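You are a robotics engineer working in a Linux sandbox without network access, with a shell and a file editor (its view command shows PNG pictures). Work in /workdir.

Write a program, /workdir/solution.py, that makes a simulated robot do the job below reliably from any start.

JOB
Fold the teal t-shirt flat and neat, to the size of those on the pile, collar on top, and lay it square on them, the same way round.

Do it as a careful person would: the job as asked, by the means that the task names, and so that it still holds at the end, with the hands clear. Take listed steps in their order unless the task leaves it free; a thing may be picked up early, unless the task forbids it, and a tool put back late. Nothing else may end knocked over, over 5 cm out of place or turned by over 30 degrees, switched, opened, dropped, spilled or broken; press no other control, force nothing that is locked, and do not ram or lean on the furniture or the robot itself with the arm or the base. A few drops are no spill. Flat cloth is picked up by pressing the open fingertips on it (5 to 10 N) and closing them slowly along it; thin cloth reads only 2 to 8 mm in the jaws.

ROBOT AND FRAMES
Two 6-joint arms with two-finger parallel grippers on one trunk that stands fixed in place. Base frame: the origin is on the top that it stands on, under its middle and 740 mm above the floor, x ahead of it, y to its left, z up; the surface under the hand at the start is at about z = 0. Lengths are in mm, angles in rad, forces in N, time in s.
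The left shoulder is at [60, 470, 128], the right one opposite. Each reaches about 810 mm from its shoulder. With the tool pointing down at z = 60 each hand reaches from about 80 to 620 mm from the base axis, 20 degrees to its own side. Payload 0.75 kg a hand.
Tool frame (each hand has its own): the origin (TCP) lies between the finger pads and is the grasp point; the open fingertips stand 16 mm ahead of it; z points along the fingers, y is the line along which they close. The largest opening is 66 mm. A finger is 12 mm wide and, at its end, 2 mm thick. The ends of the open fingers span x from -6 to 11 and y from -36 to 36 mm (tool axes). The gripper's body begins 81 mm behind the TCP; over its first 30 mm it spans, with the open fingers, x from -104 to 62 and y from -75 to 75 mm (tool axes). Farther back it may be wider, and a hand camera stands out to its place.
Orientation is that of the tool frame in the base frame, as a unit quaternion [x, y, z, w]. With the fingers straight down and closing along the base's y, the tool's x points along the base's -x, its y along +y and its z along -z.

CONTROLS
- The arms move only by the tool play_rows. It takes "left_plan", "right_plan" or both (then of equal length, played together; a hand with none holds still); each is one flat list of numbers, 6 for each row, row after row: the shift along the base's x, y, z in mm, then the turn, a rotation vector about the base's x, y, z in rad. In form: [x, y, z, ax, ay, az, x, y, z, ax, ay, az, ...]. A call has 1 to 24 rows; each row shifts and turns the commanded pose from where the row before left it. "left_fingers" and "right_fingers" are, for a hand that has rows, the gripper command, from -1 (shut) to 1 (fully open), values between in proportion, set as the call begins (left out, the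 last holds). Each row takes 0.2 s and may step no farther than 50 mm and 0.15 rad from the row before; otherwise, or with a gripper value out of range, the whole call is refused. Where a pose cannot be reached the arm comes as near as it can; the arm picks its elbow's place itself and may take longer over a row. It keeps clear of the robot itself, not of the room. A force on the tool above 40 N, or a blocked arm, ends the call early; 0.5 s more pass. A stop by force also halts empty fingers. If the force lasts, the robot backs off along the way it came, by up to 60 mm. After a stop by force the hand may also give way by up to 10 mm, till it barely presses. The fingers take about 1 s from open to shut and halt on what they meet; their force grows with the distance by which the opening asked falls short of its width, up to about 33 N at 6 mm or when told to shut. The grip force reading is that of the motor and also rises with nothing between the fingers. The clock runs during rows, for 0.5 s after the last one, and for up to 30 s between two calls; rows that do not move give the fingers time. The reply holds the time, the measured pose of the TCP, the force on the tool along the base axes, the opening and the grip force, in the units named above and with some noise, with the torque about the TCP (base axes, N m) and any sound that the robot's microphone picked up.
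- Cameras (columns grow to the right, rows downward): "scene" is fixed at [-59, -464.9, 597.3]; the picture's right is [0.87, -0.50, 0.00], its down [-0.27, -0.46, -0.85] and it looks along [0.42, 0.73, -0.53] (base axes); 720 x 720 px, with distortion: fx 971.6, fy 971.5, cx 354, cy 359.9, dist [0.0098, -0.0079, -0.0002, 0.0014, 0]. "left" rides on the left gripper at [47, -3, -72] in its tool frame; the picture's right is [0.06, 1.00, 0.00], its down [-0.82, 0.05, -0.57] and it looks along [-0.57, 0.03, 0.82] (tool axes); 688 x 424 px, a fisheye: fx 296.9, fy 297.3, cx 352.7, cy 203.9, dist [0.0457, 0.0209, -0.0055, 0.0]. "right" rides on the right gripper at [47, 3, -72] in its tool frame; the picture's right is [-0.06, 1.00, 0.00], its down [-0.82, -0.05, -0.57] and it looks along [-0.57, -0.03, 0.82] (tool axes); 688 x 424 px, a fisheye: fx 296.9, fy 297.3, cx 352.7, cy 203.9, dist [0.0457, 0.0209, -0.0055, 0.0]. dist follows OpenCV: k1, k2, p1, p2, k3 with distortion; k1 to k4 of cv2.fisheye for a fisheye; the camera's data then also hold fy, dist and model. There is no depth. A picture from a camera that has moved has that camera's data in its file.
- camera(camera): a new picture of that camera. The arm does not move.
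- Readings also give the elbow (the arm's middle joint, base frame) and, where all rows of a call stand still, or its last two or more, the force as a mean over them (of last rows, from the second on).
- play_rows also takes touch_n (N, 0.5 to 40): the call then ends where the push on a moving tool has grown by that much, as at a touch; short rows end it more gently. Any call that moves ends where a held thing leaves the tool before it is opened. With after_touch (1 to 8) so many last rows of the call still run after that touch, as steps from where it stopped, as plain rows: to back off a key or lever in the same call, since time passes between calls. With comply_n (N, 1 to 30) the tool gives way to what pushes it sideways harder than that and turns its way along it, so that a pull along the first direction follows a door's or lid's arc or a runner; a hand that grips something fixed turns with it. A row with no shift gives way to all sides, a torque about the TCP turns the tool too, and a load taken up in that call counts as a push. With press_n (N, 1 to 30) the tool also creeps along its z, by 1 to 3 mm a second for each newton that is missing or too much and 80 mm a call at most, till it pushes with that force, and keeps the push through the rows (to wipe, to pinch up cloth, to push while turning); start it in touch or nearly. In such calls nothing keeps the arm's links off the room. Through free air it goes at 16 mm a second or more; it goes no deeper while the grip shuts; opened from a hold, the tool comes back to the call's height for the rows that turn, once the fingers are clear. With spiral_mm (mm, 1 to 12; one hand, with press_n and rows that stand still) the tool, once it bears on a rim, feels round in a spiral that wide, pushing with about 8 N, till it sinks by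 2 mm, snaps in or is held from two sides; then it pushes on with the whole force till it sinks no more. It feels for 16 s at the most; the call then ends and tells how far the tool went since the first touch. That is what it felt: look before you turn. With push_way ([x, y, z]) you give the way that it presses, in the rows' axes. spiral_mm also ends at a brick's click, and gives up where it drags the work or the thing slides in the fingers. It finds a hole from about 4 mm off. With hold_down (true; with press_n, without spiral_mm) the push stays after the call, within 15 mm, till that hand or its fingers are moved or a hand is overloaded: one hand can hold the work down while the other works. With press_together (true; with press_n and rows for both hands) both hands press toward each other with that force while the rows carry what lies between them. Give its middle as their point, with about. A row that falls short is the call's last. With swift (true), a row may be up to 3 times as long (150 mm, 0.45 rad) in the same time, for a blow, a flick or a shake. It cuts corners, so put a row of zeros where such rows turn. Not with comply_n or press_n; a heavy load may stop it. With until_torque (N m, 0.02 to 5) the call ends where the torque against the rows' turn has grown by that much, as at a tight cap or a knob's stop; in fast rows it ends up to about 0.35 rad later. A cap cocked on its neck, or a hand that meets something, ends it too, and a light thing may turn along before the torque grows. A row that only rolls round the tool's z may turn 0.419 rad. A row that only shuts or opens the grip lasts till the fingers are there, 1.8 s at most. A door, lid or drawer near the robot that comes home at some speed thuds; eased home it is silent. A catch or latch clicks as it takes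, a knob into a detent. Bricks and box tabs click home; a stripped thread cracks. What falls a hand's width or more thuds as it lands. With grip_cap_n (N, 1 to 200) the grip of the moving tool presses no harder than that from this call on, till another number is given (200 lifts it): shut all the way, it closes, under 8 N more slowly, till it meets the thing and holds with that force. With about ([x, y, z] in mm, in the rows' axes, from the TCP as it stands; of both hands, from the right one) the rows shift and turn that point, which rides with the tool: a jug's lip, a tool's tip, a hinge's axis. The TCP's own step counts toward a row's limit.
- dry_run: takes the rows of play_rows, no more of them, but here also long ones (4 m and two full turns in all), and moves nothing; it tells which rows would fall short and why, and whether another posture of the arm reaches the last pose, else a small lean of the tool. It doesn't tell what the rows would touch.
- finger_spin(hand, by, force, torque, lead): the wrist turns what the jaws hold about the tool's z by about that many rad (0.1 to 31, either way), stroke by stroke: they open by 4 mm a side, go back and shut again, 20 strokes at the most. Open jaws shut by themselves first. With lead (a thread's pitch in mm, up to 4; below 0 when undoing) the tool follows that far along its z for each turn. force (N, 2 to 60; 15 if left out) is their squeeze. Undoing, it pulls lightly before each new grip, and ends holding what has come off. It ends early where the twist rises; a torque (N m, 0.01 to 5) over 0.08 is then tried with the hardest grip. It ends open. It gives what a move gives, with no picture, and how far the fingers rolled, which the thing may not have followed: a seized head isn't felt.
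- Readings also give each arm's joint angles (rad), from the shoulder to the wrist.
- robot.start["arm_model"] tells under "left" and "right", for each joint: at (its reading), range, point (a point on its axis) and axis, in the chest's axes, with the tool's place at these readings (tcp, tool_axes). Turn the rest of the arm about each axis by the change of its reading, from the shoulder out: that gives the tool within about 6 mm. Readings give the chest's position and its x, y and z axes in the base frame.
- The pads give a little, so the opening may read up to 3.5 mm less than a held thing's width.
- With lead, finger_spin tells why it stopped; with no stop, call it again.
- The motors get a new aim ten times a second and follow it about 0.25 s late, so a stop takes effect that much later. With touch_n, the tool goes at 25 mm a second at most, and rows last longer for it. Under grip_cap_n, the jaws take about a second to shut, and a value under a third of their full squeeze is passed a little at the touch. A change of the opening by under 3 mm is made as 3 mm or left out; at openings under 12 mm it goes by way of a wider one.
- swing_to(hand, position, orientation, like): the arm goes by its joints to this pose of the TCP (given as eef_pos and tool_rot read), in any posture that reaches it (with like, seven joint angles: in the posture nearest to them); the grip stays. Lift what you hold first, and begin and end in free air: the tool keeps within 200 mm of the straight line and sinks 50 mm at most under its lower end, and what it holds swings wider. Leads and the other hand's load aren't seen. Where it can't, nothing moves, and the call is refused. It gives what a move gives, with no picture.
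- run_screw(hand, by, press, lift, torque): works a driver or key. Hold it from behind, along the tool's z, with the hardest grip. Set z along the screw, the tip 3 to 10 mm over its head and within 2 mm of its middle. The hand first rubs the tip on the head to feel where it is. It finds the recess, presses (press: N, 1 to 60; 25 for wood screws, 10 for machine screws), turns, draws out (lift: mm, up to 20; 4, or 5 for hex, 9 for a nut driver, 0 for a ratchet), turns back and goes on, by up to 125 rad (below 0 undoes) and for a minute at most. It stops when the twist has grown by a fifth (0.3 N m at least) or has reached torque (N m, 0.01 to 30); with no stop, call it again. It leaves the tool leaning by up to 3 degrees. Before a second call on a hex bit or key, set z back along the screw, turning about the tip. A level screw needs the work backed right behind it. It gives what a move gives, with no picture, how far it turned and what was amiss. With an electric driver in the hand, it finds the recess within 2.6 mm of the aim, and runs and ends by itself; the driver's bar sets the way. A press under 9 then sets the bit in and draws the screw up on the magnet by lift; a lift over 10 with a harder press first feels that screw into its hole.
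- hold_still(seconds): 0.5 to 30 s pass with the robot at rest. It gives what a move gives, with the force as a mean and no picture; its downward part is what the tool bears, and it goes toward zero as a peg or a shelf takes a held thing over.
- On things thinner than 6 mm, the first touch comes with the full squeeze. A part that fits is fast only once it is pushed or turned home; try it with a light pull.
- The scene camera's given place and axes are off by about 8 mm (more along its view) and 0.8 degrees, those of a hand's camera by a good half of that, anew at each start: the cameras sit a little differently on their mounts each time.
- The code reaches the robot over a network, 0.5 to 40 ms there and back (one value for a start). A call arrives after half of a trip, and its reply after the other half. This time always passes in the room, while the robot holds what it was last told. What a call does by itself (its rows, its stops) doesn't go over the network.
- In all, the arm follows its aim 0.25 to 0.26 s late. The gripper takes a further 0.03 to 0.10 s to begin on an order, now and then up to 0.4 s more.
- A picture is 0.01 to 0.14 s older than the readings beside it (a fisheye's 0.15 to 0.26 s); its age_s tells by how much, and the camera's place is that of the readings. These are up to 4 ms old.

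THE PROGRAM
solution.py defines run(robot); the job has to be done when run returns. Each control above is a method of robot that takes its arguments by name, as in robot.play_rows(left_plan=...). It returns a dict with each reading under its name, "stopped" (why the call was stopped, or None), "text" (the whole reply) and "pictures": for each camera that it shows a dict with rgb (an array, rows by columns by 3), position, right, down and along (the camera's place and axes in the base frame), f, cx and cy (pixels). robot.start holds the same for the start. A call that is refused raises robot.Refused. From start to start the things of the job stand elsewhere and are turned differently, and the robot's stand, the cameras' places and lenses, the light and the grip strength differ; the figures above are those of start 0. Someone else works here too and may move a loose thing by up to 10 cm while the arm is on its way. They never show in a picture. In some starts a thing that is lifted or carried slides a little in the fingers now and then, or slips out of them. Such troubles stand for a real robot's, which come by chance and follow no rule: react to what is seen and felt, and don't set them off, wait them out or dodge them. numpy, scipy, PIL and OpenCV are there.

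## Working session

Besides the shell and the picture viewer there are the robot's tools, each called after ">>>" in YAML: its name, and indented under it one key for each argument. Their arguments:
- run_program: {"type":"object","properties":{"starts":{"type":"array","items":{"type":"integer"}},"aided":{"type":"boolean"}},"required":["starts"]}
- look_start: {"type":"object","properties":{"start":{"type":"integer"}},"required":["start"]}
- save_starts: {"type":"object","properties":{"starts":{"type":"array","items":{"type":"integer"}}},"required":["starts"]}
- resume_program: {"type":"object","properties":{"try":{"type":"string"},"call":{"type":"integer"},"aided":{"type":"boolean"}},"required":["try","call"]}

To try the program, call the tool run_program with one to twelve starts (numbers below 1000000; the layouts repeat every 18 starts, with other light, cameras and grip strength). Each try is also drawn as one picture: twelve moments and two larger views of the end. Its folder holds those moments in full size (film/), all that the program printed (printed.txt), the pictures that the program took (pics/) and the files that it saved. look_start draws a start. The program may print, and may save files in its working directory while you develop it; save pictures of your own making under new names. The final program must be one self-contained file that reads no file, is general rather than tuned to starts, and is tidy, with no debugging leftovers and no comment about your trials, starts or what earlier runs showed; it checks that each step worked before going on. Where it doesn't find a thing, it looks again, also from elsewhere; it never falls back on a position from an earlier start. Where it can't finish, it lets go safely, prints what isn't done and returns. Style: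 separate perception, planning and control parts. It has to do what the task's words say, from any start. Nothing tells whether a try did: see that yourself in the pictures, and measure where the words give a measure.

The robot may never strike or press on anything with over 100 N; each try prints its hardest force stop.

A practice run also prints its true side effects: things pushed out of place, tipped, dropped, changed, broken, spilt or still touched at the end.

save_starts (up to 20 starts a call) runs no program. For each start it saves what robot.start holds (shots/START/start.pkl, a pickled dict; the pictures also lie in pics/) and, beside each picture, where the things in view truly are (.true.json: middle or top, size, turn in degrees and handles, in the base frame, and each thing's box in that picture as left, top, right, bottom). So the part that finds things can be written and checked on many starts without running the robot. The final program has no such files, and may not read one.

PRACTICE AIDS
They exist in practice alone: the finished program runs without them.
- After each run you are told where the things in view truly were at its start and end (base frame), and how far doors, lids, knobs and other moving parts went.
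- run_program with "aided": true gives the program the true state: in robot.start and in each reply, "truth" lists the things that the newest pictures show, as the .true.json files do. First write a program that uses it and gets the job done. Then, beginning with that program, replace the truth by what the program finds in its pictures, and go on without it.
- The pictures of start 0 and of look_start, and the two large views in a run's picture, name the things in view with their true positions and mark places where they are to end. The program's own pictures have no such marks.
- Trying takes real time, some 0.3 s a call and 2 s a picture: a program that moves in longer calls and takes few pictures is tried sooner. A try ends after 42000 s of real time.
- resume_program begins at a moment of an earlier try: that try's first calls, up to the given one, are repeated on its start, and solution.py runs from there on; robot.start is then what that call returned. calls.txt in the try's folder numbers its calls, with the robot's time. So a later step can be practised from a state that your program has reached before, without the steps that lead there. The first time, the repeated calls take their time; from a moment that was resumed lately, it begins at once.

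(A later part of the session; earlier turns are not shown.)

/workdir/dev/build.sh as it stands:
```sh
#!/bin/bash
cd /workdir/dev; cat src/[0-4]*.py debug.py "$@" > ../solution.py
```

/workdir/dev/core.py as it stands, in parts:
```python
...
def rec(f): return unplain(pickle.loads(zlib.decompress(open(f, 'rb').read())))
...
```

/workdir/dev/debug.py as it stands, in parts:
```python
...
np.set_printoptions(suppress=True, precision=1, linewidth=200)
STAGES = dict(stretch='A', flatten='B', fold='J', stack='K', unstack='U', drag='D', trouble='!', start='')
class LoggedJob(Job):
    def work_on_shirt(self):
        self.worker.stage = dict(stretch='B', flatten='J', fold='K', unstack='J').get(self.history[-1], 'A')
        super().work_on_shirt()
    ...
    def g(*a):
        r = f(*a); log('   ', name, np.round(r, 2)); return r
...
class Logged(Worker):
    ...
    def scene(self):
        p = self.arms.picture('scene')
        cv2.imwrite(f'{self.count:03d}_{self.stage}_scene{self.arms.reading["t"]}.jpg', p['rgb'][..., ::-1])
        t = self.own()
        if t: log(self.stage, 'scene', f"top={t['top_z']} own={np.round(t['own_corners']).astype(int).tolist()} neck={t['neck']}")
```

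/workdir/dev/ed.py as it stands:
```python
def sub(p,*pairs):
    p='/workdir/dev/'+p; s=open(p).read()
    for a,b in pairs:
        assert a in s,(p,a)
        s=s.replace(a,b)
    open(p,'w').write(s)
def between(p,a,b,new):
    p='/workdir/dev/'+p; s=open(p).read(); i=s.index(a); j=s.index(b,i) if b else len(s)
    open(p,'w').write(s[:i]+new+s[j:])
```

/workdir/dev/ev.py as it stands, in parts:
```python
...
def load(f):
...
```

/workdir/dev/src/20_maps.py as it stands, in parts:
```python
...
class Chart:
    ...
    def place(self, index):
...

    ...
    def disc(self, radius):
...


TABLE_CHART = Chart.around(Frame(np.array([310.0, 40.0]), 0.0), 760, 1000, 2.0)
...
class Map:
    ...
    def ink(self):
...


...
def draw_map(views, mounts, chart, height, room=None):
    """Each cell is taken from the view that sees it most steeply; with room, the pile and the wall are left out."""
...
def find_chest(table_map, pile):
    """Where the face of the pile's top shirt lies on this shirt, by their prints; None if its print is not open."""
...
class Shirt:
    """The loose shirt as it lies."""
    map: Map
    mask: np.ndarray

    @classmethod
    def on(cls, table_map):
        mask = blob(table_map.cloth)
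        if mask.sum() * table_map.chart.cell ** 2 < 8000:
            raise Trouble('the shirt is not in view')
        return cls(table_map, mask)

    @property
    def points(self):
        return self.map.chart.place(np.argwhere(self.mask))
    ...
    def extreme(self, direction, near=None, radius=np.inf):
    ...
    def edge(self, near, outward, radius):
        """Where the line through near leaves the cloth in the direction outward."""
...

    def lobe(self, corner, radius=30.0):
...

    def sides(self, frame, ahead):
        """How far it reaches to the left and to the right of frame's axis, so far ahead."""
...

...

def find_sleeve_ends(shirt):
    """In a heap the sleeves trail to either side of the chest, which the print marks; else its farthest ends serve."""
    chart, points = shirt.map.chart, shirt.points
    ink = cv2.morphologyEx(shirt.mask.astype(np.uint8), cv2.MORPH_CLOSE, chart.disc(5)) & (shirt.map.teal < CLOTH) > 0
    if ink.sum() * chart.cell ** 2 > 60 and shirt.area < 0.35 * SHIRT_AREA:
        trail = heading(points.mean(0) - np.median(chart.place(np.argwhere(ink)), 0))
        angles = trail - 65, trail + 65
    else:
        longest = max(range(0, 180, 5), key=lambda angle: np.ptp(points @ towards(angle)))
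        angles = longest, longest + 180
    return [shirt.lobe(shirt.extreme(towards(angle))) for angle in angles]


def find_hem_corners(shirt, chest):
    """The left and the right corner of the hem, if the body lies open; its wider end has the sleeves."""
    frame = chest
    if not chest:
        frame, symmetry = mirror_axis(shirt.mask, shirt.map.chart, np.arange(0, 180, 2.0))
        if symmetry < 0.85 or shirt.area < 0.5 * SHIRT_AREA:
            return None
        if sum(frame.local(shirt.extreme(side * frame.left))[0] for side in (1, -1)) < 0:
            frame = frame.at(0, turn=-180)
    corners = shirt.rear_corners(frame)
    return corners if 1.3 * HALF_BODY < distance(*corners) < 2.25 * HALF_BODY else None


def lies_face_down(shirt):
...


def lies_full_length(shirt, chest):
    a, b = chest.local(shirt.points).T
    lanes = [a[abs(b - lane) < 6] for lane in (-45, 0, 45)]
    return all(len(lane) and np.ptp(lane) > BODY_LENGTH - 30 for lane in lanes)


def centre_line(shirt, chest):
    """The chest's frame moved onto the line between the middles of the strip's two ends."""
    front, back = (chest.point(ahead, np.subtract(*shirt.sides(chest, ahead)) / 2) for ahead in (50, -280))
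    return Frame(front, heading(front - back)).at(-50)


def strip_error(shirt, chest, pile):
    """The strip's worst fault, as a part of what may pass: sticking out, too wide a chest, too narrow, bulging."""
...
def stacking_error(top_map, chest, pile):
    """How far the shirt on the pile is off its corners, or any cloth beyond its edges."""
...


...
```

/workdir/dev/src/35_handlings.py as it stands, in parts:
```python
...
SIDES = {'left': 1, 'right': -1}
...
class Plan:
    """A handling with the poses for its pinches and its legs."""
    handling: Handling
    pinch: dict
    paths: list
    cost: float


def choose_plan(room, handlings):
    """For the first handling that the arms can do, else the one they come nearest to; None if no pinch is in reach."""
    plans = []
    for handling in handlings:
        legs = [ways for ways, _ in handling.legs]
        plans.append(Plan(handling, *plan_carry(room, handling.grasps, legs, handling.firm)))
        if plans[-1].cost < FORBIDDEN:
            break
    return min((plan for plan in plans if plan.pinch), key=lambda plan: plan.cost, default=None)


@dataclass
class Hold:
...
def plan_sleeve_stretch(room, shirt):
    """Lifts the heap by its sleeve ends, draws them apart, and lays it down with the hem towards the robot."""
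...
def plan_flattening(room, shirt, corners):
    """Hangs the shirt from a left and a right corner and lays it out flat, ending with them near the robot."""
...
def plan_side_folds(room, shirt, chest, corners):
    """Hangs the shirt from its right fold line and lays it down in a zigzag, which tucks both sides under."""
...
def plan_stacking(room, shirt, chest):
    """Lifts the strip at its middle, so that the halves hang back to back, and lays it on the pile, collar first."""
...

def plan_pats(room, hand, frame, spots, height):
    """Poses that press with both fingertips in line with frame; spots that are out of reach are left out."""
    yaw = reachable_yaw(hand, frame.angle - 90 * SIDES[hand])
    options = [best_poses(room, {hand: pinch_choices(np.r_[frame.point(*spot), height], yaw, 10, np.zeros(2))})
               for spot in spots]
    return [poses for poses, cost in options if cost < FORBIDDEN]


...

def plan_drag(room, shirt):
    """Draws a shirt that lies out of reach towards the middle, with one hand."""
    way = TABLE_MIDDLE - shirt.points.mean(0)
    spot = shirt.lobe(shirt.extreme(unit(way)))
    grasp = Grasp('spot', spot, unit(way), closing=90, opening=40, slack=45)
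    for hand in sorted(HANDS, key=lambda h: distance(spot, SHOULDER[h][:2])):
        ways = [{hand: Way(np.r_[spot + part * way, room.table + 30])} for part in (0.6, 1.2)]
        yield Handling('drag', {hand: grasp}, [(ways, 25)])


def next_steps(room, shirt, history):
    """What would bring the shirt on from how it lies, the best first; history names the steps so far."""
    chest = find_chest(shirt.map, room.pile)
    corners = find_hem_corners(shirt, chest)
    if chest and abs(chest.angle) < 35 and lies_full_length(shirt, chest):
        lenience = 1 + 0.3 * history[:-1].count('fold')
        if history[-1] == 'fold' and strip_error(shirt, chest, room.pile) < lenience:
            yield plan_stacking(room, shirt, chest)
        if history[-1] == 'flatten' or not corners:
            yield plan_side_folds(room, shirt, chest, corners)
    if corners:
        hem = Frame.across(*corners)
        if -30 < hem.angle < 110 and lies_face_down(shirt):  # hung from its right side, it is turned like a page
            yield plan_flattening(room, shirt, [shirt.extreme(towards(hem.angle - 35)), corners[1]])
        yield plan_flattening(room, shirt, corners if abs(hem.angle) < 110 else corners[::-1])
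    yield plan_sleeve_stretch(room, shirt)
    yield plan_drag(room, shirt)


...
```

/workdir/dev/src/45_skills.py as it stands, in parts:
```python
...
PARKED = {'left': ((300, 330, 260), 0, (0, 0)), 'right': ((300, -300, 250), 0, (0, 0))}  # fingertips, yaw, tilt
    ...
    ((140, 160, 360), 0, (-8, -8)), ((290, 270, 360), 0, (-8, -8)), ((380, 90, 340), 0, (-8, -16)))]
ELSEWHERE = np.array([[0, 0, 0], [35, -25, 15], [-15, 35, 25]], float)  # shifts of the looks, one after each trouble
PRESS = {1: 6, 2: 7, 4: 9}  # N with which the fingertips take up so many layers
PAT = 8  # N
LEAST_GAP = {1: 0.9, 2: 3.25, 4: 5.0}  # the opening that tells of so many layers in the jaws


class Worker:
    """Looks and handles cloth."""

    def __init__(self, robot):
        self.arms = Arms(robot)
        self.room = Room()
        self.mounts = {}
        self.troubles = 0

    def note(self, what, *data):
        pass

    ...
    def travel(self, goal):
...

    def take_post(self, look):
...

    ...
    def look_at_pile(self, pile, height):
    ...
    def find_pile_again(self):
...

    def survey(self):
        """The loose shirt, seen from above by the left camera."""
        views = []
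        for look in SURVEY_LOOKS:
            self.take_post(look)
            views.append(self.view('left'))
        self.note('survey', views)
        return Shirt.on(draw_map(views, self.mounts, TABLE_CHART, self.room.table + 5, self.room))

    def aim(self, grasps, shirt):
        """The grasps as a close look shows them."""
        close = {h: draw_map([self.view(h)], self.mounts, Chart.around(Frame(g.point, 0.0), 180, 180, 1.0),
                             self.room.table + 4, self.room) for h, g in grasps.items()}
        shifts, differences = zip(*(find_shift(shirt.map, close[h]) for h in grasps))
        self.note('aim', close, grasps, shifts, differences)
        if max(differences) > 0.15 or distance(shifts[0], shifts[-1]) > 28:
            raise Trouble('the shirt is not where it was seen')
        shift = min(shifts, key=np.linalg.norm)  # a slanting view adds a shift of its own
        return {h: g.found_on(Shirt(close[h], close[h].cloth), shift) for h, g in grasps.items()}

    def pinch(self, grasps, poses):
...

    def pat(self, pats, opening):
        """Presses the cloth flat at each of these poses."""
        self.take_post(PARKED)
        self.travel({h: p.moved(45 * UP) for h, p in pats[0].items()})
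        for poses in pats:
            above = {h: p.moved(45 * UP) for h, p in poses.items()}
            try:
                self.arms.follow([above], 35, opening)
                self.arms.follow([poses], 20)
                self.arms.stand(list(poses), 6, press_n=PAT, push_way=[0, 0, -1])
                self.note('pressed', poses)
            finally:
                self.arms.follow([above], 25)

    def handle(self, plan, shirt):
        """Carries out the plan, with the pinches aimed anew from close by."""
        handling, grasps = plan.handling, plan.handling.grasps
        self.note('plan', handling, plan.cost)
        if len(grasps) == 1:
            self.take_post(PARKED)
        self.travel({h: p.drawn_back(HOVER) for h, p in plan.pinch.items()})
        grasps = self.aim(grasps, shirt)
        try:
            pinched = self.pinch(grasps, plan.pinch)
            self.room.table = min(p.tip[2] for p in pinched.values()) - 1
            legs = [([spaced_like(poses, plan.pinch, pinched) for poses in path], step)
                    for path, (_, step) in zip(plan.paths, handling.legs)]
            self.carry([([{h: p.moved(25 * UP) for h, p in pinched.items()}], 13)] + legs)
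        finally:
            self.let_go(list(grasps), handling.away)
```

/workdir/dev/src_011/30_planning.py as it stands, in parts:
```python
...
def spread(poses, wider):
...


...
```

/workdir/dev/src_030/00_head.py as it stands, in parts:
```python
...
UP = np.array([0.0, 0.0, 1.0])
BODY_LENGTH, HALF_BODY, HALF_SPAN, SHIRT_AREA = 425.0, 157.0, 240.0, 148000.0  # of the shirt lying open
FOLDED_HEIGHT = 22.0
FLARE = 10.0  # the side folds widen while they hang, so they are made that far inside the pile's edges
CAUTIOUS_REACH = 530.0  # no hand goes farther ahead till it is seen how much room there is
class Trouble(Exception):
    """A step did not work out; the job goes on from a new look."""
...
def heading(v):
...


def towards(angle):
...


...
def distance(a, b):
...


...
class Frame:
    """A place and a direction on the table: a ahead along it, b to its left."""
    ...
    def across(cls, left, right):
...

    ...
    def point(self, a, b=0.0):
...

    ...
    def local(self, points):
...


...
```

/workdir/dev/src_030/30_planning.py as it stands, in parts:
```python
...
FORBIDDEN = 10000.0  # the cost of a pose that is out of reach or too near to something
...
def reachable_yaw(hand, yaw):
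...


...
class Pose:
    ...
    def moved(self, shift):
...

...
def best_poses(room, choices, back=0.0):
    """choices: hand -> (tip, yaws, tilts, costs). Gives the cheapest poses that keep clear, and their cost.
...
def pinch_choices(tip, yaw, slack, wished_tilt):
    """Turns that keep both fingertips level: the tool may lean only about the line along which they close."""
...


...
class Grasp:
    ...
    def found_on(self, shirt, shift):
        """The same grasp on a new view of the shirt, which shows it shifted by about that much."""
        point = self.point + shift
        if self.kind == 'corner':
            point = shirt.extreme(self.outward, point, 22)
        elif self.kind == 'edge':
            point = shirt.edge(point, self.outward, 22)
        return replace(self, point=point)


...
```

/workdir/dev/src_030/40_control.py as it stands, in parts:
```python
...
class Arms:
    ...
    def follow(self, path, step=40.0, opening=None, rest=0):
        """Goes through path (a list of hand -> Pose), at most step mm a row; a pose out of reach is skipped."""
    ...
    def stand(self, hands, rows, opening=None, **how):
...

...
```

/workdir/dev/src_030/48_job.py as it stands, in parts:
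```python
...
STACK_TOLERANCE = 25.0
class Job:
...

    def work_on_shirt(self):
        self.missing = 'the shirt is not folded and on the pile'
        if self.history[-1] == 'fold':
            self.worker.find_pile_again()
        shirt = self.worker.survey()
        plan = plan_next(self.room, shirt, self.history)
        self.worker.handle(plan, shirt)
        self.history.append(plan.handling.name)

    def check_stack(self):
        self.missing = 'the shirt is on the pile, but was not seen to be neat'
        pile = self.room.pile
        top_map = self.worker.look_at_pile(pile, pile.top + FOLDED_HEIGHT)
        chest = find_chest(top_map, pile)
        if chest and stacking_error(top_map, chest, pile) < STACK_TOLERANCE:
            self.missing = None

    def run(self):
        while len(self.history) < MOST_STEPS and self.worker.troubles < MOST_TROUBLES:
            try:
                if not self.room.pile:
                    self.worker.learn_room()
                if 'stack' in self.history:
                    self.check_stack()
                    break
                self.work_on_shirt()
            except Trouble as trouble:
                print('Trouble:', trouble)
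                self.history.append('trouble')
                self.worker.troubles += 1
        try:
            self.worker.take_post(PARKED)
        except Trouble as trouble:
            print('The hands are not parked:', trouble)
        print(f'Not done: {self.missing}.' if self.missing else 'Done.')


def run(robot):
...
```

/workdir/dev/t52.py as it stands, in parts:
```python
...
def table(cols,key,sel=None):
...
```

View /workdir/tmp/m.jpg

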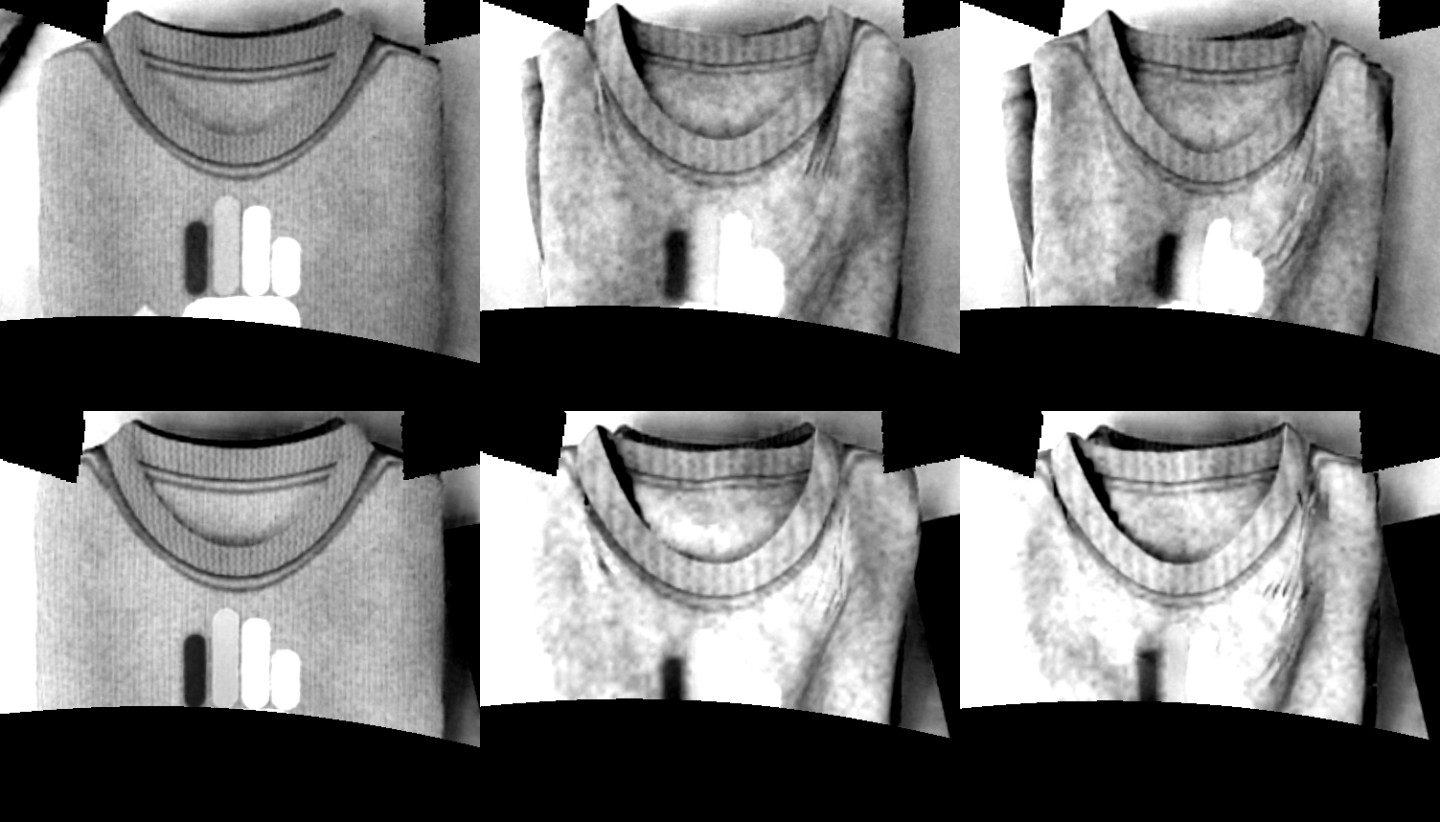

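```bash
cd /workdir/dev; cp -r src src_032; python3 - <<'E'
from ed import *
between('src/20_maps.py','def find_sleeve_ends','def find_hem_corners','''def find_shirt(views, mounts, room):
    """The loose shirt. Its ink is sought view by view: on a heap, some of them show it merged with the table."""
    def drawn(some):
        return draw_map(some, mounts, TABLE_CHART, room.table + 5, room)

    shirt = Shirt.on(drawn(views))
    near = cv2.dilate(shirt.mask.astype(np.uint8), TABLE_CHART.disc(20)) > 0
    return replace(shirt, ink=near & np.any([drawn([view]).ink for view in views], 0))


def find_sleeve_ends(shirt):
    """In a heap the sleeves trail to either side of the chest, which the print marks; else its farthest ends serve."""
    chart, points = shirt.map.chart, shirt.points
    if shirt.ink.sum() * chart.cell ** 2 > 200 and shirt.area < 0.35 * SHIRT_AREA:
        trail = heading(points.mean(0) - np.median(chart.place(np.argwhere(shirt.ink)), 0))
        angles = trail - 65, trail + 65
    else:
        longest = max(range(0, 180, 5), key=lambda angle: np.ptp(points @ towards(angle)))
        angles = longest, longest + 180
    return [shirt.lobe(shirt.extreme(towards(angle))) for angle in angles]


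''')
sub('src/20_maps.py',("    mask: np.ndarray\n\n","    mask: np.ndarray\n    ink: np.ndarray = None\n\n"))
between('src/20_maps.py','def lies_full_length','def centre_line','''def lies_straight(shirt, chest):
    """Whether it lies face up at its full length, with the collar away from the robot."""
    if not chest or abs(chest.angle) > 35:
        return False
    a, b = chest.local(shirt.points).T
    lanes = [a[abs(b - lane) < 6] for lane in (-45, 0, 45)]
    return all(len(lane) and np.ptp(lane) > BODY_LENGTH - 30 for lane in lanes)


''')
sub('src/00_head.py',("FLARE = 10.0","FLARE = 7.0"))
sub('src/30_planning.py',("shirt.edge(point, self.outward, 22)","shirt.edge(point, self.outward, 32)"))
between('src/35_handlings.py','def plan_pats','def plan_drag','')
between('src/35_handlings.py','def next_steps',None,'''def pat_poses(room, hand, frame, spots, height):
    """Poses with both fingertips in line with frame; spots that are out of reach are left out."""
    yaw = reachable_yaw(hand, frame.angle - 90 * SIDES[hand])
    options = [best_poses(room, {hand: pinch_choices(np.r_[frame.point(*spot), height], yaw, 10, np.zeros(2))})
               for spot in spots]
    return [poses for poses, cost in options if cost < FORBIDDEN]


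def plan_creasing(room, shirt, chest):
    """Pats along both side folds of the strip, so that they keep their shape when it is lifted."""
    lane = shirt.sides(chest, -room.pile.length / 2).mean() - 16
    spots = [(a, side * lane) for side in (1, -1) for a in (40, -95, -230)[::side]]
    return Patting('crease', pat_poses(room, 'left', centre_line(shirt, chest), spots, room.table + 18), 64)


def plan_smoothing(room, chest):
    """Pats the shirt on the pile all over; the sides come first, so that they do not spread."""
    lane = room.pile.width / 2 - 28
    spots = [(a, part * lane) for a in (-55, 40) for part in (1, -1, 0, 0.55, -0.55)]
    return Patting('smooth', pat_poses(room, 'right', chest, spots, room.pile.top + FOLDED_HEIGHT), 46)


def next_handlings(room, shirt, chest, last, neat_strip):
    """What would bring the shirt on from how it lies, the best first; last names the step before."""
    corners = find_hem_corners(shirt, chest)
    if neat_strip and last == 'crease':
        yield plan_stacking(room, shirt, chest)
    if lies_straight(shirt, chest) and (last == 'flatten' or not corners):
        yield plan_side_folds(room, shirt, chest, corners)
    if corners:
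        hem = Frame.across(*corners)
        if -30 < hem.angle < 110 and lies_face_down(shirt):  # hung from its right side, it is turned like a page
            yield plan_flattening(room, shirt, [shirt.extreme(towards(hem.angle - 35)), corners[1]])
        yield plan_flattening(room, shirt, corners if abs(hem.angle) < 110 else corners[::-1])
    yield plan_sleeve_stretch(room, shirt)
    yield plan_drag(room, shirt)


def plan_next(room, shirt, history):
    """The next step; history names those so far. With each fold that was made, more is let pass in the strip."""
    chest = find_chest(shirt.map, room.pile)
    lenience = 1 + 0.3 * history[:-1].count('fold')
    neat_strip = lies_straight(shirt, chest) and strip_error(shirt, chest, room.pile) < lenience
    if neat_strip and history[-1] == 'fold':
        return plan_creasing(room, shirt, chest)
    for handlings in next_handlings(room, shirt, chest, history[-1], neat_strip):
        with suppress(Trouble):
            plan = choose_plan(room, handlings)
            if plan:
                return plan
    raise Trouble('the shirt is out of reach')
''')
sub('src/35_handlings.py',("""    cost: float

""","""    cost: float

    @property
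    def name(self):
        return self.handling.name


@dataclass
class Patting:
    \"\"\"Poses in which the fingertips, so far open, press the cloth flat.\"\"\"
    name: str
    poses: list
    opening: float

"""))
sub('src/45_skills.py',("[35, -25, 15], [-15, 35, 25]","[0, -35, 20], [-15, 35, 25]"),
("return Shirt.on(draw_map(views, self.mounts, TABLE_CHART, self.room.table + 5, self.room))","return find_shirt(views, self.mounts, self.room)"),
("""        shift = min(shifts, key=np.linalg.norm)  # a slanting view adds a shift of its own
        return {h: g.found_on(Shirt(close[h], close[h].cloth), shift) for h, g in grasps.items()}
""","""        for shift in sorted(shifts, key=np.linalg.norm):  # a slanting view adds a shift of its own
            with suppress(Trouble):
                return {h: g.found_on(Shirt(close[h], close[h].cloth), shift) for h, g in grasps.items()}
        raise Trouble('a place to pinch does not show from close by')
"""),("PAT = 8  # N\n",""),("\n\n\nclass Worker","\nPAT = 8  # N with which the fingertips flatten cloth\n\n\nclass Worker"))
between('src/45_skills.py','    def pat(','    def handle(','''    def pat(self, patting):
        """Presses the cloth flat, spot by spot."""
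        self.take_post(PARKED)
        for poses in patting.poses:
            above = {h: p.moved(45 * UP) for h, p in poses.items()}
            if poses is patting.poses[0]:
                self.travel(above)
            self.arms.follow([above], 35, patting.opening)
            try:
                self.arms.follow([poses], 20)
                self.arms.stand(list(poses), 6, press_n=PAT, push_way=[0, 0, -1])
                self.note('pressed', poses)
            finally:
                self.arms.follow([above], 25)

''')
between('src/48_job.py','    def work_on_shirt','    def run(self)','''    def work_on_shirt(self):
        self.missing = 'the shirt is not folded and on the pile'
        if self.history[-1] == 'crease':
            self.worker.find_pile_again()
        shirt = self.worker.survey()
        plan = plan_next(self.room, shirt, self.history)
        if isinstance(plan, Patting):
            self.worker.pat(plan)
        else:
            self.worker.handle(plan, shirt)
        self.history.append(plan.name)

    def look_at_stack(self):
        """Where the shirt lies on the pile, and how far it is off."""
        pile = self.room.pile
        top_map = self.worker.look_at_pile(pile, pile.top + FOLDED_HEIGHT)
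        chest = find_chest(top_map, pile)
        if not chest:
            raise Trouble('the print does not show on top of the pile')
        return chest, stacking_error(top_map, chest, pile)

    def finish_stack(self):
        self.missing = 'the shirt is on the pile, but not smoothed'
        self.worker.pat(plan_smoothing(self.room, self.look_at_stack()[0]))
        error = self.look_at_stack()[1]
        self.missing = f'the shirt is on the pile, but {error:.0f} mm off' if error > STACK_TOLERANCE else None

''')
sub('src/48_job.py',("self.check_stack()","self.finish_stack()"),("= 20, 7","= 24, 7"))
sub('debug.py',("fold='J', stack='K',","fold='J', crease='C', stack='K',"),("fold='K', unstack='J'","fold='C', crease='K'"),
("""    def check_stack(self):
        self.worker.stage = 'Z'; self.worker.scene()
        return super().check_stack()
""","""    def look_at_stack(self):
        self.worker.stage = 'Y' if self.worker.stage == 'Z' else 'Z'
        return super().look_at_stack()
"""))
E
cat > t57.py <<'E'
exec(open('/workdir/dev/core.py').read())
from multiprocessing import Pool
def do(D):
    fs=sorted(glob.glob(D+'/*A_survey.pkl'))
    try: d=rec(fs[0]); s=find_shirt(d['data'][0],d['mounts'],d['room'])
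    except Exception as e: return
    n=int(D.split('start')[1])%18
    t=[t for c in ('scene','left','right') for t in json.load(open(f'/workdir/shots/{n}/pics/000_{c}.true.json'))['things'] if 'own_corners' in t][0]
    c=np.array(t['own_corners'])[:,:2]; f=Frame.across(c[3],c[2]); E=f.local(sorted(find_sleeve_ends(s),key=lambda e:-e[1]))
    trail=heading(s.points.mean(0)-np.median(s.map.chart.place(np.argwhere(s.ink)),0))
    # margins: how far the trail may be off before an end jumps
    ok=[k for k in range(-60,61,2) if max(distance(s.lobe(s.extreme(towards(trail+k+a))),s.lobe(s.extreme(towards(trail+a)))) for a in (-65,65))<40]
    return (D[-16:],*E.ravel(),min(ok),max(ok))
R=[r for r in Pool(2).map(do,sorted(glob.glob('/workdir/runs/01[1-9]_start*')+glob.glob('/workdir/runs/032_start*'))) if r]
A=np.array([r[1:] for r in R],float); print(len(R)); print(np.percentile(A,[0,2,50,98,100],axis=0).round()); M=np.median(A,0)
for r in R:
    if abs(r[1:5]-M[:4]).max()>20 or '158587' in r[0]: print(r[0],np.round(r[1:]))
E
timeout 560 python3 t57.py | head -20
```

```text
120
[[ -11.   -6.  -98. -121.  -38.    6.]
 [ -10.   79.  -11. -119.  -22.   20.]
 [  -4.   83.   -5. -111.  -16.   26.]
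 [   1.   88.    3. -105.   -8.   32.]
 [ 153.   89.    5.  -20.   -8.   34.]]
s/018_start92820 [153.  -6. -98. -20. -38.   6.]
/032_start158587 [  -8.   85.   -4. -109.  -16.   28.]
```

```bash
cd /workdir/dev; ls; cat src/00_head.py; wc -l src/*; cat mkclean.py
```

```text
ba.py
boxcal.py
build.sh
cal2.py
clean_030.py
core.py
debug.py
dist.py
e1.py
e10.py
e11.py
e12.py
e13.py
e14.py
e15.py
e16.py
e17.py
e18.py
e19.py
e2.py
e20.py
e21.py
e22.py
e3.py
e4.py
e5.py
e8.py
e9.py
ed.py
ev.py
fake.py
fake2.py
grid.py
lib0.py
lib1.py
mkclean.py
mont.py
pick.py
src
src_009
src_011
src_012
src_013
src_015
src_016
src_017
src_018
src_019
src_030
src_032
t1.py
t10.py
t11.py
t12.py
t13.py
t14.py
t15.py
t16.py
t17.py
t2.py
t20.py
t21.py
t22.py
t23.py
t24.py
t25.py
t26.py
t27.py
t28.py
t29.py
t3.py
t30.py
t31.py
t32.py
t33.py
t34.py
t35.py
t36.py
t37.py
t38.py
t39.py
t4.py
t40.py
t41.py
t42.py
t43.py
t44.py
t45.py
t46.py
t47.py
t48.py
t49.py
t5.py
t50.py
t51.py
t52.py
t53.py
t54.py
t55.py
t56.py
t57.py
t58.py
t6.py
t7.py
t8.py
t9.py
truth015.txt
tv.py
"""Fold the crumpled t-shirt like those on the pile and lay it on them.

The robot looks how the shirt lies, does the step that this calls for, and looks again. The steps are:
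stretch it by its sleeves, lay it flat by its hem, fold both sides under, and fold it in half onto the pile.

Lengths are in mm, angles in degrees, all in the base frame unless said otherwise.
"""
import itertools
import math
from contextlib import suppress
from dataclasses import dataclass, field, replace

import cv2
import numpy as np
from scipy import ndimage
from scipy.optimize import least_squares
from scipy.spatial.transform import Rotation as Rot

HANDS = ('left', 'right')
TIP = 16.0  # the fingertips stand this far ahead of the TCP
FULL_OPENING = 66.0
UP = np.array([0.0, 0.0, 1.0])
BODY_LENGTH, HALF_BODY, HALF_SPAN, SHIRT_AREA = 425.0, 157.0, 240.0, 148000.0  # of the shirt lying open
FOLDED_HEIGHT = 22.0
FLARE = 7.0  # the side folds widen while they hang, so they are made that far inside the pile's edges
CAUTIOUS_REACH = 530.0  # no hand goes farther ahead till it is seen how much room there is


class Trouble(Exception):
    """A step did not work out; the job goes on from a new look."""


def unit(v):
    return np.asarray(v, float) / (np.linalg.norm(v, axis=-1, keepdims=True) + 1e-9)


def dot(a, b):
    return (a * b).sum(-1)


def heading(v):
    return math.degrees(math.atan2(v[1], v[0]))


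def towards(angle):
    return np.array([math.cos(math.radians(angle)), math.sin(math.radians(angle))])


def left_of(v):
    return np.array([-v[1], v[0]])


def wrap(angle):
    return (angle + 180) % 360 - 180


def distance(a, b):
    return float(np.linalg.norm(np.subtract(a, b)))


@dataclass
class Frame:
    """A place and a direction on the table: a ahead along it, b to its left."""
    origin: np.ndarray
    angle: float

    @classmethod
    def across(cls, left, right):
        return cls((left + right) / 2, wrap(heading(left - right) - 90))

    @property
    def ahead(self):
        return towards(self.angle)

    @property
    def left(self):
        return left_of(self.ahead)

    def point(self, a, b=0.0):
        return self.origin + np.multiply.outer(a, self.ahead) + np.multiply.outer(b, self.left)

    def at(self, a, b=0.0, turn=0.0):
        return Frame(self.point(a, b), self.angle + turn)

    def local(self, points):
        return (np.asarray(points)[..., :2] - self.origin) @ np.c_[self.ahead, self.left]


@dataclass
class Pile:
    """The top shirt of the pile; its frame lies in its middle and points to the collar."""
    frame: Frame
    length: float
    width: float
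    top: float
    look: np.ndarray = None  # where it has ink


@dataclass
class Room:
    """What is known of the surroundings; the wall's frame lies at its foot and points into it."""
    table: float = 0.0
    wall: Frame = field(default_factory=lambda: Frame(np.array([CAUTIOUS_REACH, 0.0]), 0.0))
    pile: Pile = None
  104 src/00_head.py
   46 src/05_arm.py
  153 src/10_cameras.py
  339 src/20_maps.py
  235 src/30_planning.py
  275 src/35_handlings.py
  111 src/40_control.py
  182 src/45_skills.py
   65 src/48_job.py
 1510 total
import glob, re
s = ''.join(open(f).read() for f in sorted(glob.glob('/workdir/dev/src/[0-4]*.py')))
s = s.replace("    def note(self, what, *data):\n        pass\n\n", "")
s = re.sub(r"\n *self\.note\(.*", "", s)
s = re.sub(r"\n+(# -{20})", r"\n\n\n\1", s)
open('/workdir/solution.py', 'w').write(s.rstrip('\n') + '\n')
for i, l in enumerate(s.split('\n')):
    if len(l) > 120: print('long', i + 1, len(l), l[:60])
print(len(s.split('\n')), 'lines')
```

```bash
cd /workdir/dev; cat src/48_job.py; cat src/45_skills.py
```

```text
# ---------------------------------------------------------------- the job

MOST_STEPS, MOST_TROUBLES = 24, 7
STACK_TOLERANCE = 25.0


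class Job:
    """Looks how the shirt lies and does what that calls for, till it lies on the pile."""

    def __init__(self, worker):
        self.worker, self.room = worker, worker.room
        self.history = ['start']
        self.missing = 'the pile was not found'

    def work_on_shirt(self):
        self.missing = 'the shirt is not folded and on the pile'
        if self.history[-1] == 'crease':
            self.worker.find_pile_again()
        shirt = self.worker.survey()
        plan = plan_next(self.room, shirt, self.history)
        if isinstance(plan, Patting):
            self.worker.pat(plan)
        else:
            self.worker.handle(plan, shirt)
        self.history.append(plan.name)

    def look_at_stack(self):
        """Where the shirt lies on the pile, and how far it is off."""
        pile = self.room.pile
        top_map = self.worker.look_at_pile(pile, pile.top + FOLDED_HEIGHT)
        chest = find_chest(top_map, pile)
        if not chest:
            raise Trouble('the print does not show on top of the pile')
        return chest, stacking_error(top_map, chest, pile)

    def finish_stack(self):
        self.missing = 'the shirt is on the pile, but not smoothed'
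        self.worker.pat(plan_smoothing(self.room, self.look_at_stack()[0]))
        error = self.look_at_stack()[1]
        self.missing = f'the shirt is on the pile, but {error:.0f} mm off' if error > STACK_TOLERANCE else None

    def run(self):
        while len(self.history) < MOST_STEPS and self.worker.troubles < MOST_TROUBLES:
            try:
                if not self.room.pile:
                    self.worker.learn_room()
                if 'stack' in self.history:
                    self.finish_stack()
                    break
                self.work_on_shirt()
            except Trouble as trouble:
                print('Trouble:', trouble)
                self.history.append('trouble')
                self.worker.troubles += 1
        try:
            self.worker.take_post(PARKED)
        except Trouble as trouble:
            print('The hands are not parked:', trouble)
        print(f'Not done: {self.missing}.' if self.missing else 'Done.')


def run(robot):
    Job(Worker(robot)).run()

# ---------------------------------------------------------------- skills

CAMERA_FROM_TIP = np.array([47.0, 0.0, -88.0])
PARKED = {'left': ((300, 330, 260), 0, (0, 0)), 'right': ((300, -300, 250), 0, (0, 0))}  # fingertips, yaw, tilt
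FIRST_LOOKS = [
    {'left': ((160, 170, 340), 0, (-8, 0)), 'right': ((120, -230, 340), 0, (-24, 8))},
    {'left': ((330, 140, 330), 0, (-16, 0)), 'right': ((340, -240, 290), 0, (-16, 0))},
    {'left': ((200, 40, 230), -20, (0, 0)), 'right': ((190, -330, 220), 20, (-8, 8))},
    {'left': ((210, 290, 280), -35, (0, 0)), 'right': ((220, -70, 270), 0, (-16, 0))}]
SURVEY_LOOKS = [dict(PARKED, left=look) for look in (
    ((140, 160, 360), 0, (-8, -8)), ((290, 270, 360), 0, (-8, -8)), ((380, 90, 340), 0, (-8, -16)))]
ELSEWHERE = np.array([[0, 0, 0], [0, -35, 20], [-15, 35, 25]], float)  # shifts of the looks, one after each trouble
PRESS = {1: 6, 2: 7, 4: 9}  # N with which the fingertips take up so many layers
LEAST_GAP = {1: 0.9, 2: 3.25, 4: 5.0}  # the opening that tells of so many layers in the jaws
PAT = 8  # N with which the fingertips flatten cloth


class Worker:
    """Looks and handles cloth."""

    def __init__(self, robot):
        self.arms = Arms(robot)
        self.room = Room()
        self.mounts = {}
        self.troubles = 0

    def note(self, what, *data):
        pass

    def raw_view(self, hand):
        return View.of(hand, self.arms.picture(hand), *self.arms.read_tool(hand))

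    def view(self, hand):
        return self.mounts[hand].corrected(self.raw_view(hand))

    def travel(self, goal):
        for hand in goal:
            self.arms.bend_elbow(hand)
        self.arms.follow(plan_travel(self.room, self.arms.poses(goal), goal), 45, FULL_OPENING, rest=2)

    def take_post(self, look):
        shift = ELSEWHERE[self.troubles % len(ELSEWHERE)]
        wish = {h: Pose(tip + shift, yaw, np.array(tilt, float)) for h, (tip, yaw, tilt) in look.items()}
        self.travel(plan_path(self.room, [wish])[0][0])

    def learn_room(self):
        """Looks from several places, learns the errors of cameras and arms, and finds the pile and the wall."""
        views = []
        for look in FIRST_LOOKS:
            self.take_post(look)
            views += [self.raw_view(h) for h in HANDS]
        self.note('first', views)
        self.mounts, places = adjust_mounts(views, {h: find_mount([v for v in views if v.hand == h]) for h in HANDS})
        self.arms.offsets = {h: mount.offsets for h, mount in self.mounts.items()}
        views = [self.mounts[v.hand].corrected(v) for v in views]
        self.room.wall = find_wall(draw_map(views, self.mounts, TABLE_CHART, self.room.table)) or self.room.wall
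        rough = find_pile(views, self.mounts, places)
        self.room.pile = find_folded(self.look_at_pile(rough, rough.top), rough.top)

    def look_at_pile(self, pile, height):
        frame, views = pile.frame, []
        tilt = -20 * frame.ahead
        for ahead in (-45, 15, 75):
            tip = np.r_[frame.point(ahead), height + 220] - rotation(frame.angle, tilt).apply(CAMERA_FROM_TIP)
            self.take_post(dict(PARKED, right=(tip, frame.angle, tilt)))
            views.append(self.view('right'))
        self.note('pile', views)
        return draw_map(views, self.mounts, Chart.around(frame, 460, 460, 1.0), height)

    def find_pile_again(self):
        pile = self.room.pile
        frame = find_chest(self.look_at_pile(pile, pile.top), pile)
        self.room.pile = frame and replace(pile, frame=frame)
        if not frame:
            raise Trouble('the pile is not where it was')

    def survey(self):
        """The loose shirt, seen from above by the left camera."""
        views = []
        for look in SURVEY_LOOKS:
            self.take_post(look)
            views.append(self.view('left'))
        self.note('survey', views)
        return find_shirt(views, self.mounts, self.room)

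    def aim(self, grasps, shirt):
        """The grasps as a close look shows them."""
        close = {h: draw_map([self.view(h)], self.mounts, Chart.around(Frame(g.point, 0.0), 180, 180, 1.0),
                             self.room.table + 4, self.room) for h, g in grasps.items()}
        shifts, differences = zip(*(find_shift(shirt.map, close[h]) for h in grasps))
        self.note('aim', close, grasps, shifts, differences)
        if max(differences) > 0.15 or distance(shifts[0], shifts[-1]) > 28:
            raise Trouble('the shirt is not where it was seen')
        for shift in sorted(shifts, key=np.linalg.norm):  # a slanting view adds a shift of its own
            with suppress(Trouble):
                return {h: g.found_on(Shirt(close[h], close[h].cloth), shift) for h, g in grasps.items()}
        raise Trouble('a place to pinch does not show from close by')

    def pinch(self, grasps, poses):
        """Presses the open fingertips on the cloth and shuts them; harder and farther in where they took too little."""
        arms, hands = self.arms, list(grasps)
        openings = {h: g.opening for h, g in grasps.items()}
        for attempt, press in enumerate(np.linspace(max(PRESS[g.layers] for g in grasps.values()), 10, 3)):
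            if attempt:
                arms.stand(hands, 1, openings)
            spots = {h: grasps[h].centre - 5 * attempt * grasps[h].outward for h in hands}
            aims = {h: replace(poses[h], tip=np.r_[spot, self.room.table]) for h, spot in spots.items()}
            arms.follow([{h: p.moved(28 * UP) for h, p in aims.items()}], 25, openings, rest=1)
            arms.follow([{h: p.moved(10 * UP) for h, p in aims.items()}], 15)
            arms.stand(hands, 5, press_n=press, push_way=[0, 0, -1])
            self.note('pressed', aims)
            arms.stand(hands, 6, 0, press_n=press, push_way=[0, 0, -1])
            self.note('shut', aims)
            hands = [h for h in hands if arms.gap(h) < LEAST_GAP[grasps[h].layers]]
            if not hands:
                break
        if hands and self.troubles < 2:  # later on, any hold at all has to do
            raise Trouble(f'the {hands[0]} hand took up too little cloth')
        return arms.poses(grasps)

    def check_hold(self, hands):
        for hand in hands:
            if self.arms.gap(hand) < LEAST_GAP[1]:
                raise Trouble(f'the {hand} hand holds no cloth')

    def carry(self, legs):
        """Follows the legs (path, mm a row); if that goes wrong, brings the cloth back the way it came."""
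        hands = list(legs[0][0][0])
        way = []
        try:
            for path, step in legs:
                done, way = len(way), way + path
                self.arms.follow(path, step)
                self.note('at', path[-1])
                self.check_hold(hands)
            if self.arms.miss(way[-1]) > 7:
                self.arms.follow(way[-1:], step)
                self.note('at', path[-1])
        except Trouble:
            reached = min(range(done, len(way)), key=lambda i: self.arms.miss(way[i]))
            self.arms.follow(way[max(reached - 1, 0)::-1], 28)
            raise

    def let_go(self, hands, away):
        """Opens a little and draws the fingers off the cloth in the direction away (hand -> vector)."""
        self.arms.stand(hands, 1, 24)
        off = {h: p.moved(np.r_[away.get(h, (0, 0)), 12]) for h, p in self.arms.poses(hands).items()}
        clear = plan_path(self.room, [{h: p.drawn_back(30).moved(30 * UP) for h, p in off.items()}])[0]
        self.arms.follow([off] + clear, 20)

    def pat(self, patting):
        """Presses the cloth flat, spot by spot."""
        self.take_post(PARKED)
        for poses in patting.poses:
            above = {h: p.moved(45 * UP) for h, p in poses.items()}
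            if poses is patting.poses[0]:
                self.travel(above)
            self.arms.follow([above], 35, patting.opening)
            try:
                self.arms.follow([poses], 20)
                self.arms.stand(list(poses), 6, press_n=PAT, push_way=[0, 0, -1])
                self.note('pressed', poses)
            finally:
                self.arms.follow([above], 25)

    def handle(self, plan, shirt):
        """Carries out the plan, with the pinches aimed anew from close by."""
        handling, grasps = plan.handling, plan.handling.grasps
        self.note('plan', handling, plan.cost)
        if len(grasps) == 1:
            self.take_post(PARKED)
        self.travel({h: p.drawn_back(HOVER) for h, p in plan.pinch.items()})
        grasps = self.aim(grasps, shirt)
        try:
            pinched = self.pinch(grasps, plan.pinch)
            self.room.table = min(p.tip[2] for p in pinched.values()) - 1
            legs = [([spaced_like(poses, plan.pinch, pinched) for poses in path], step)
                    for path, (_, step) in zip(plan.paths, handling.legs)]
            self.carry([([{h: p.moved(25 * UP) for h, p in pinched.items()}], 13)] + legs)
        finally:
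            self.let_go(list(grasps), handling.away)
```

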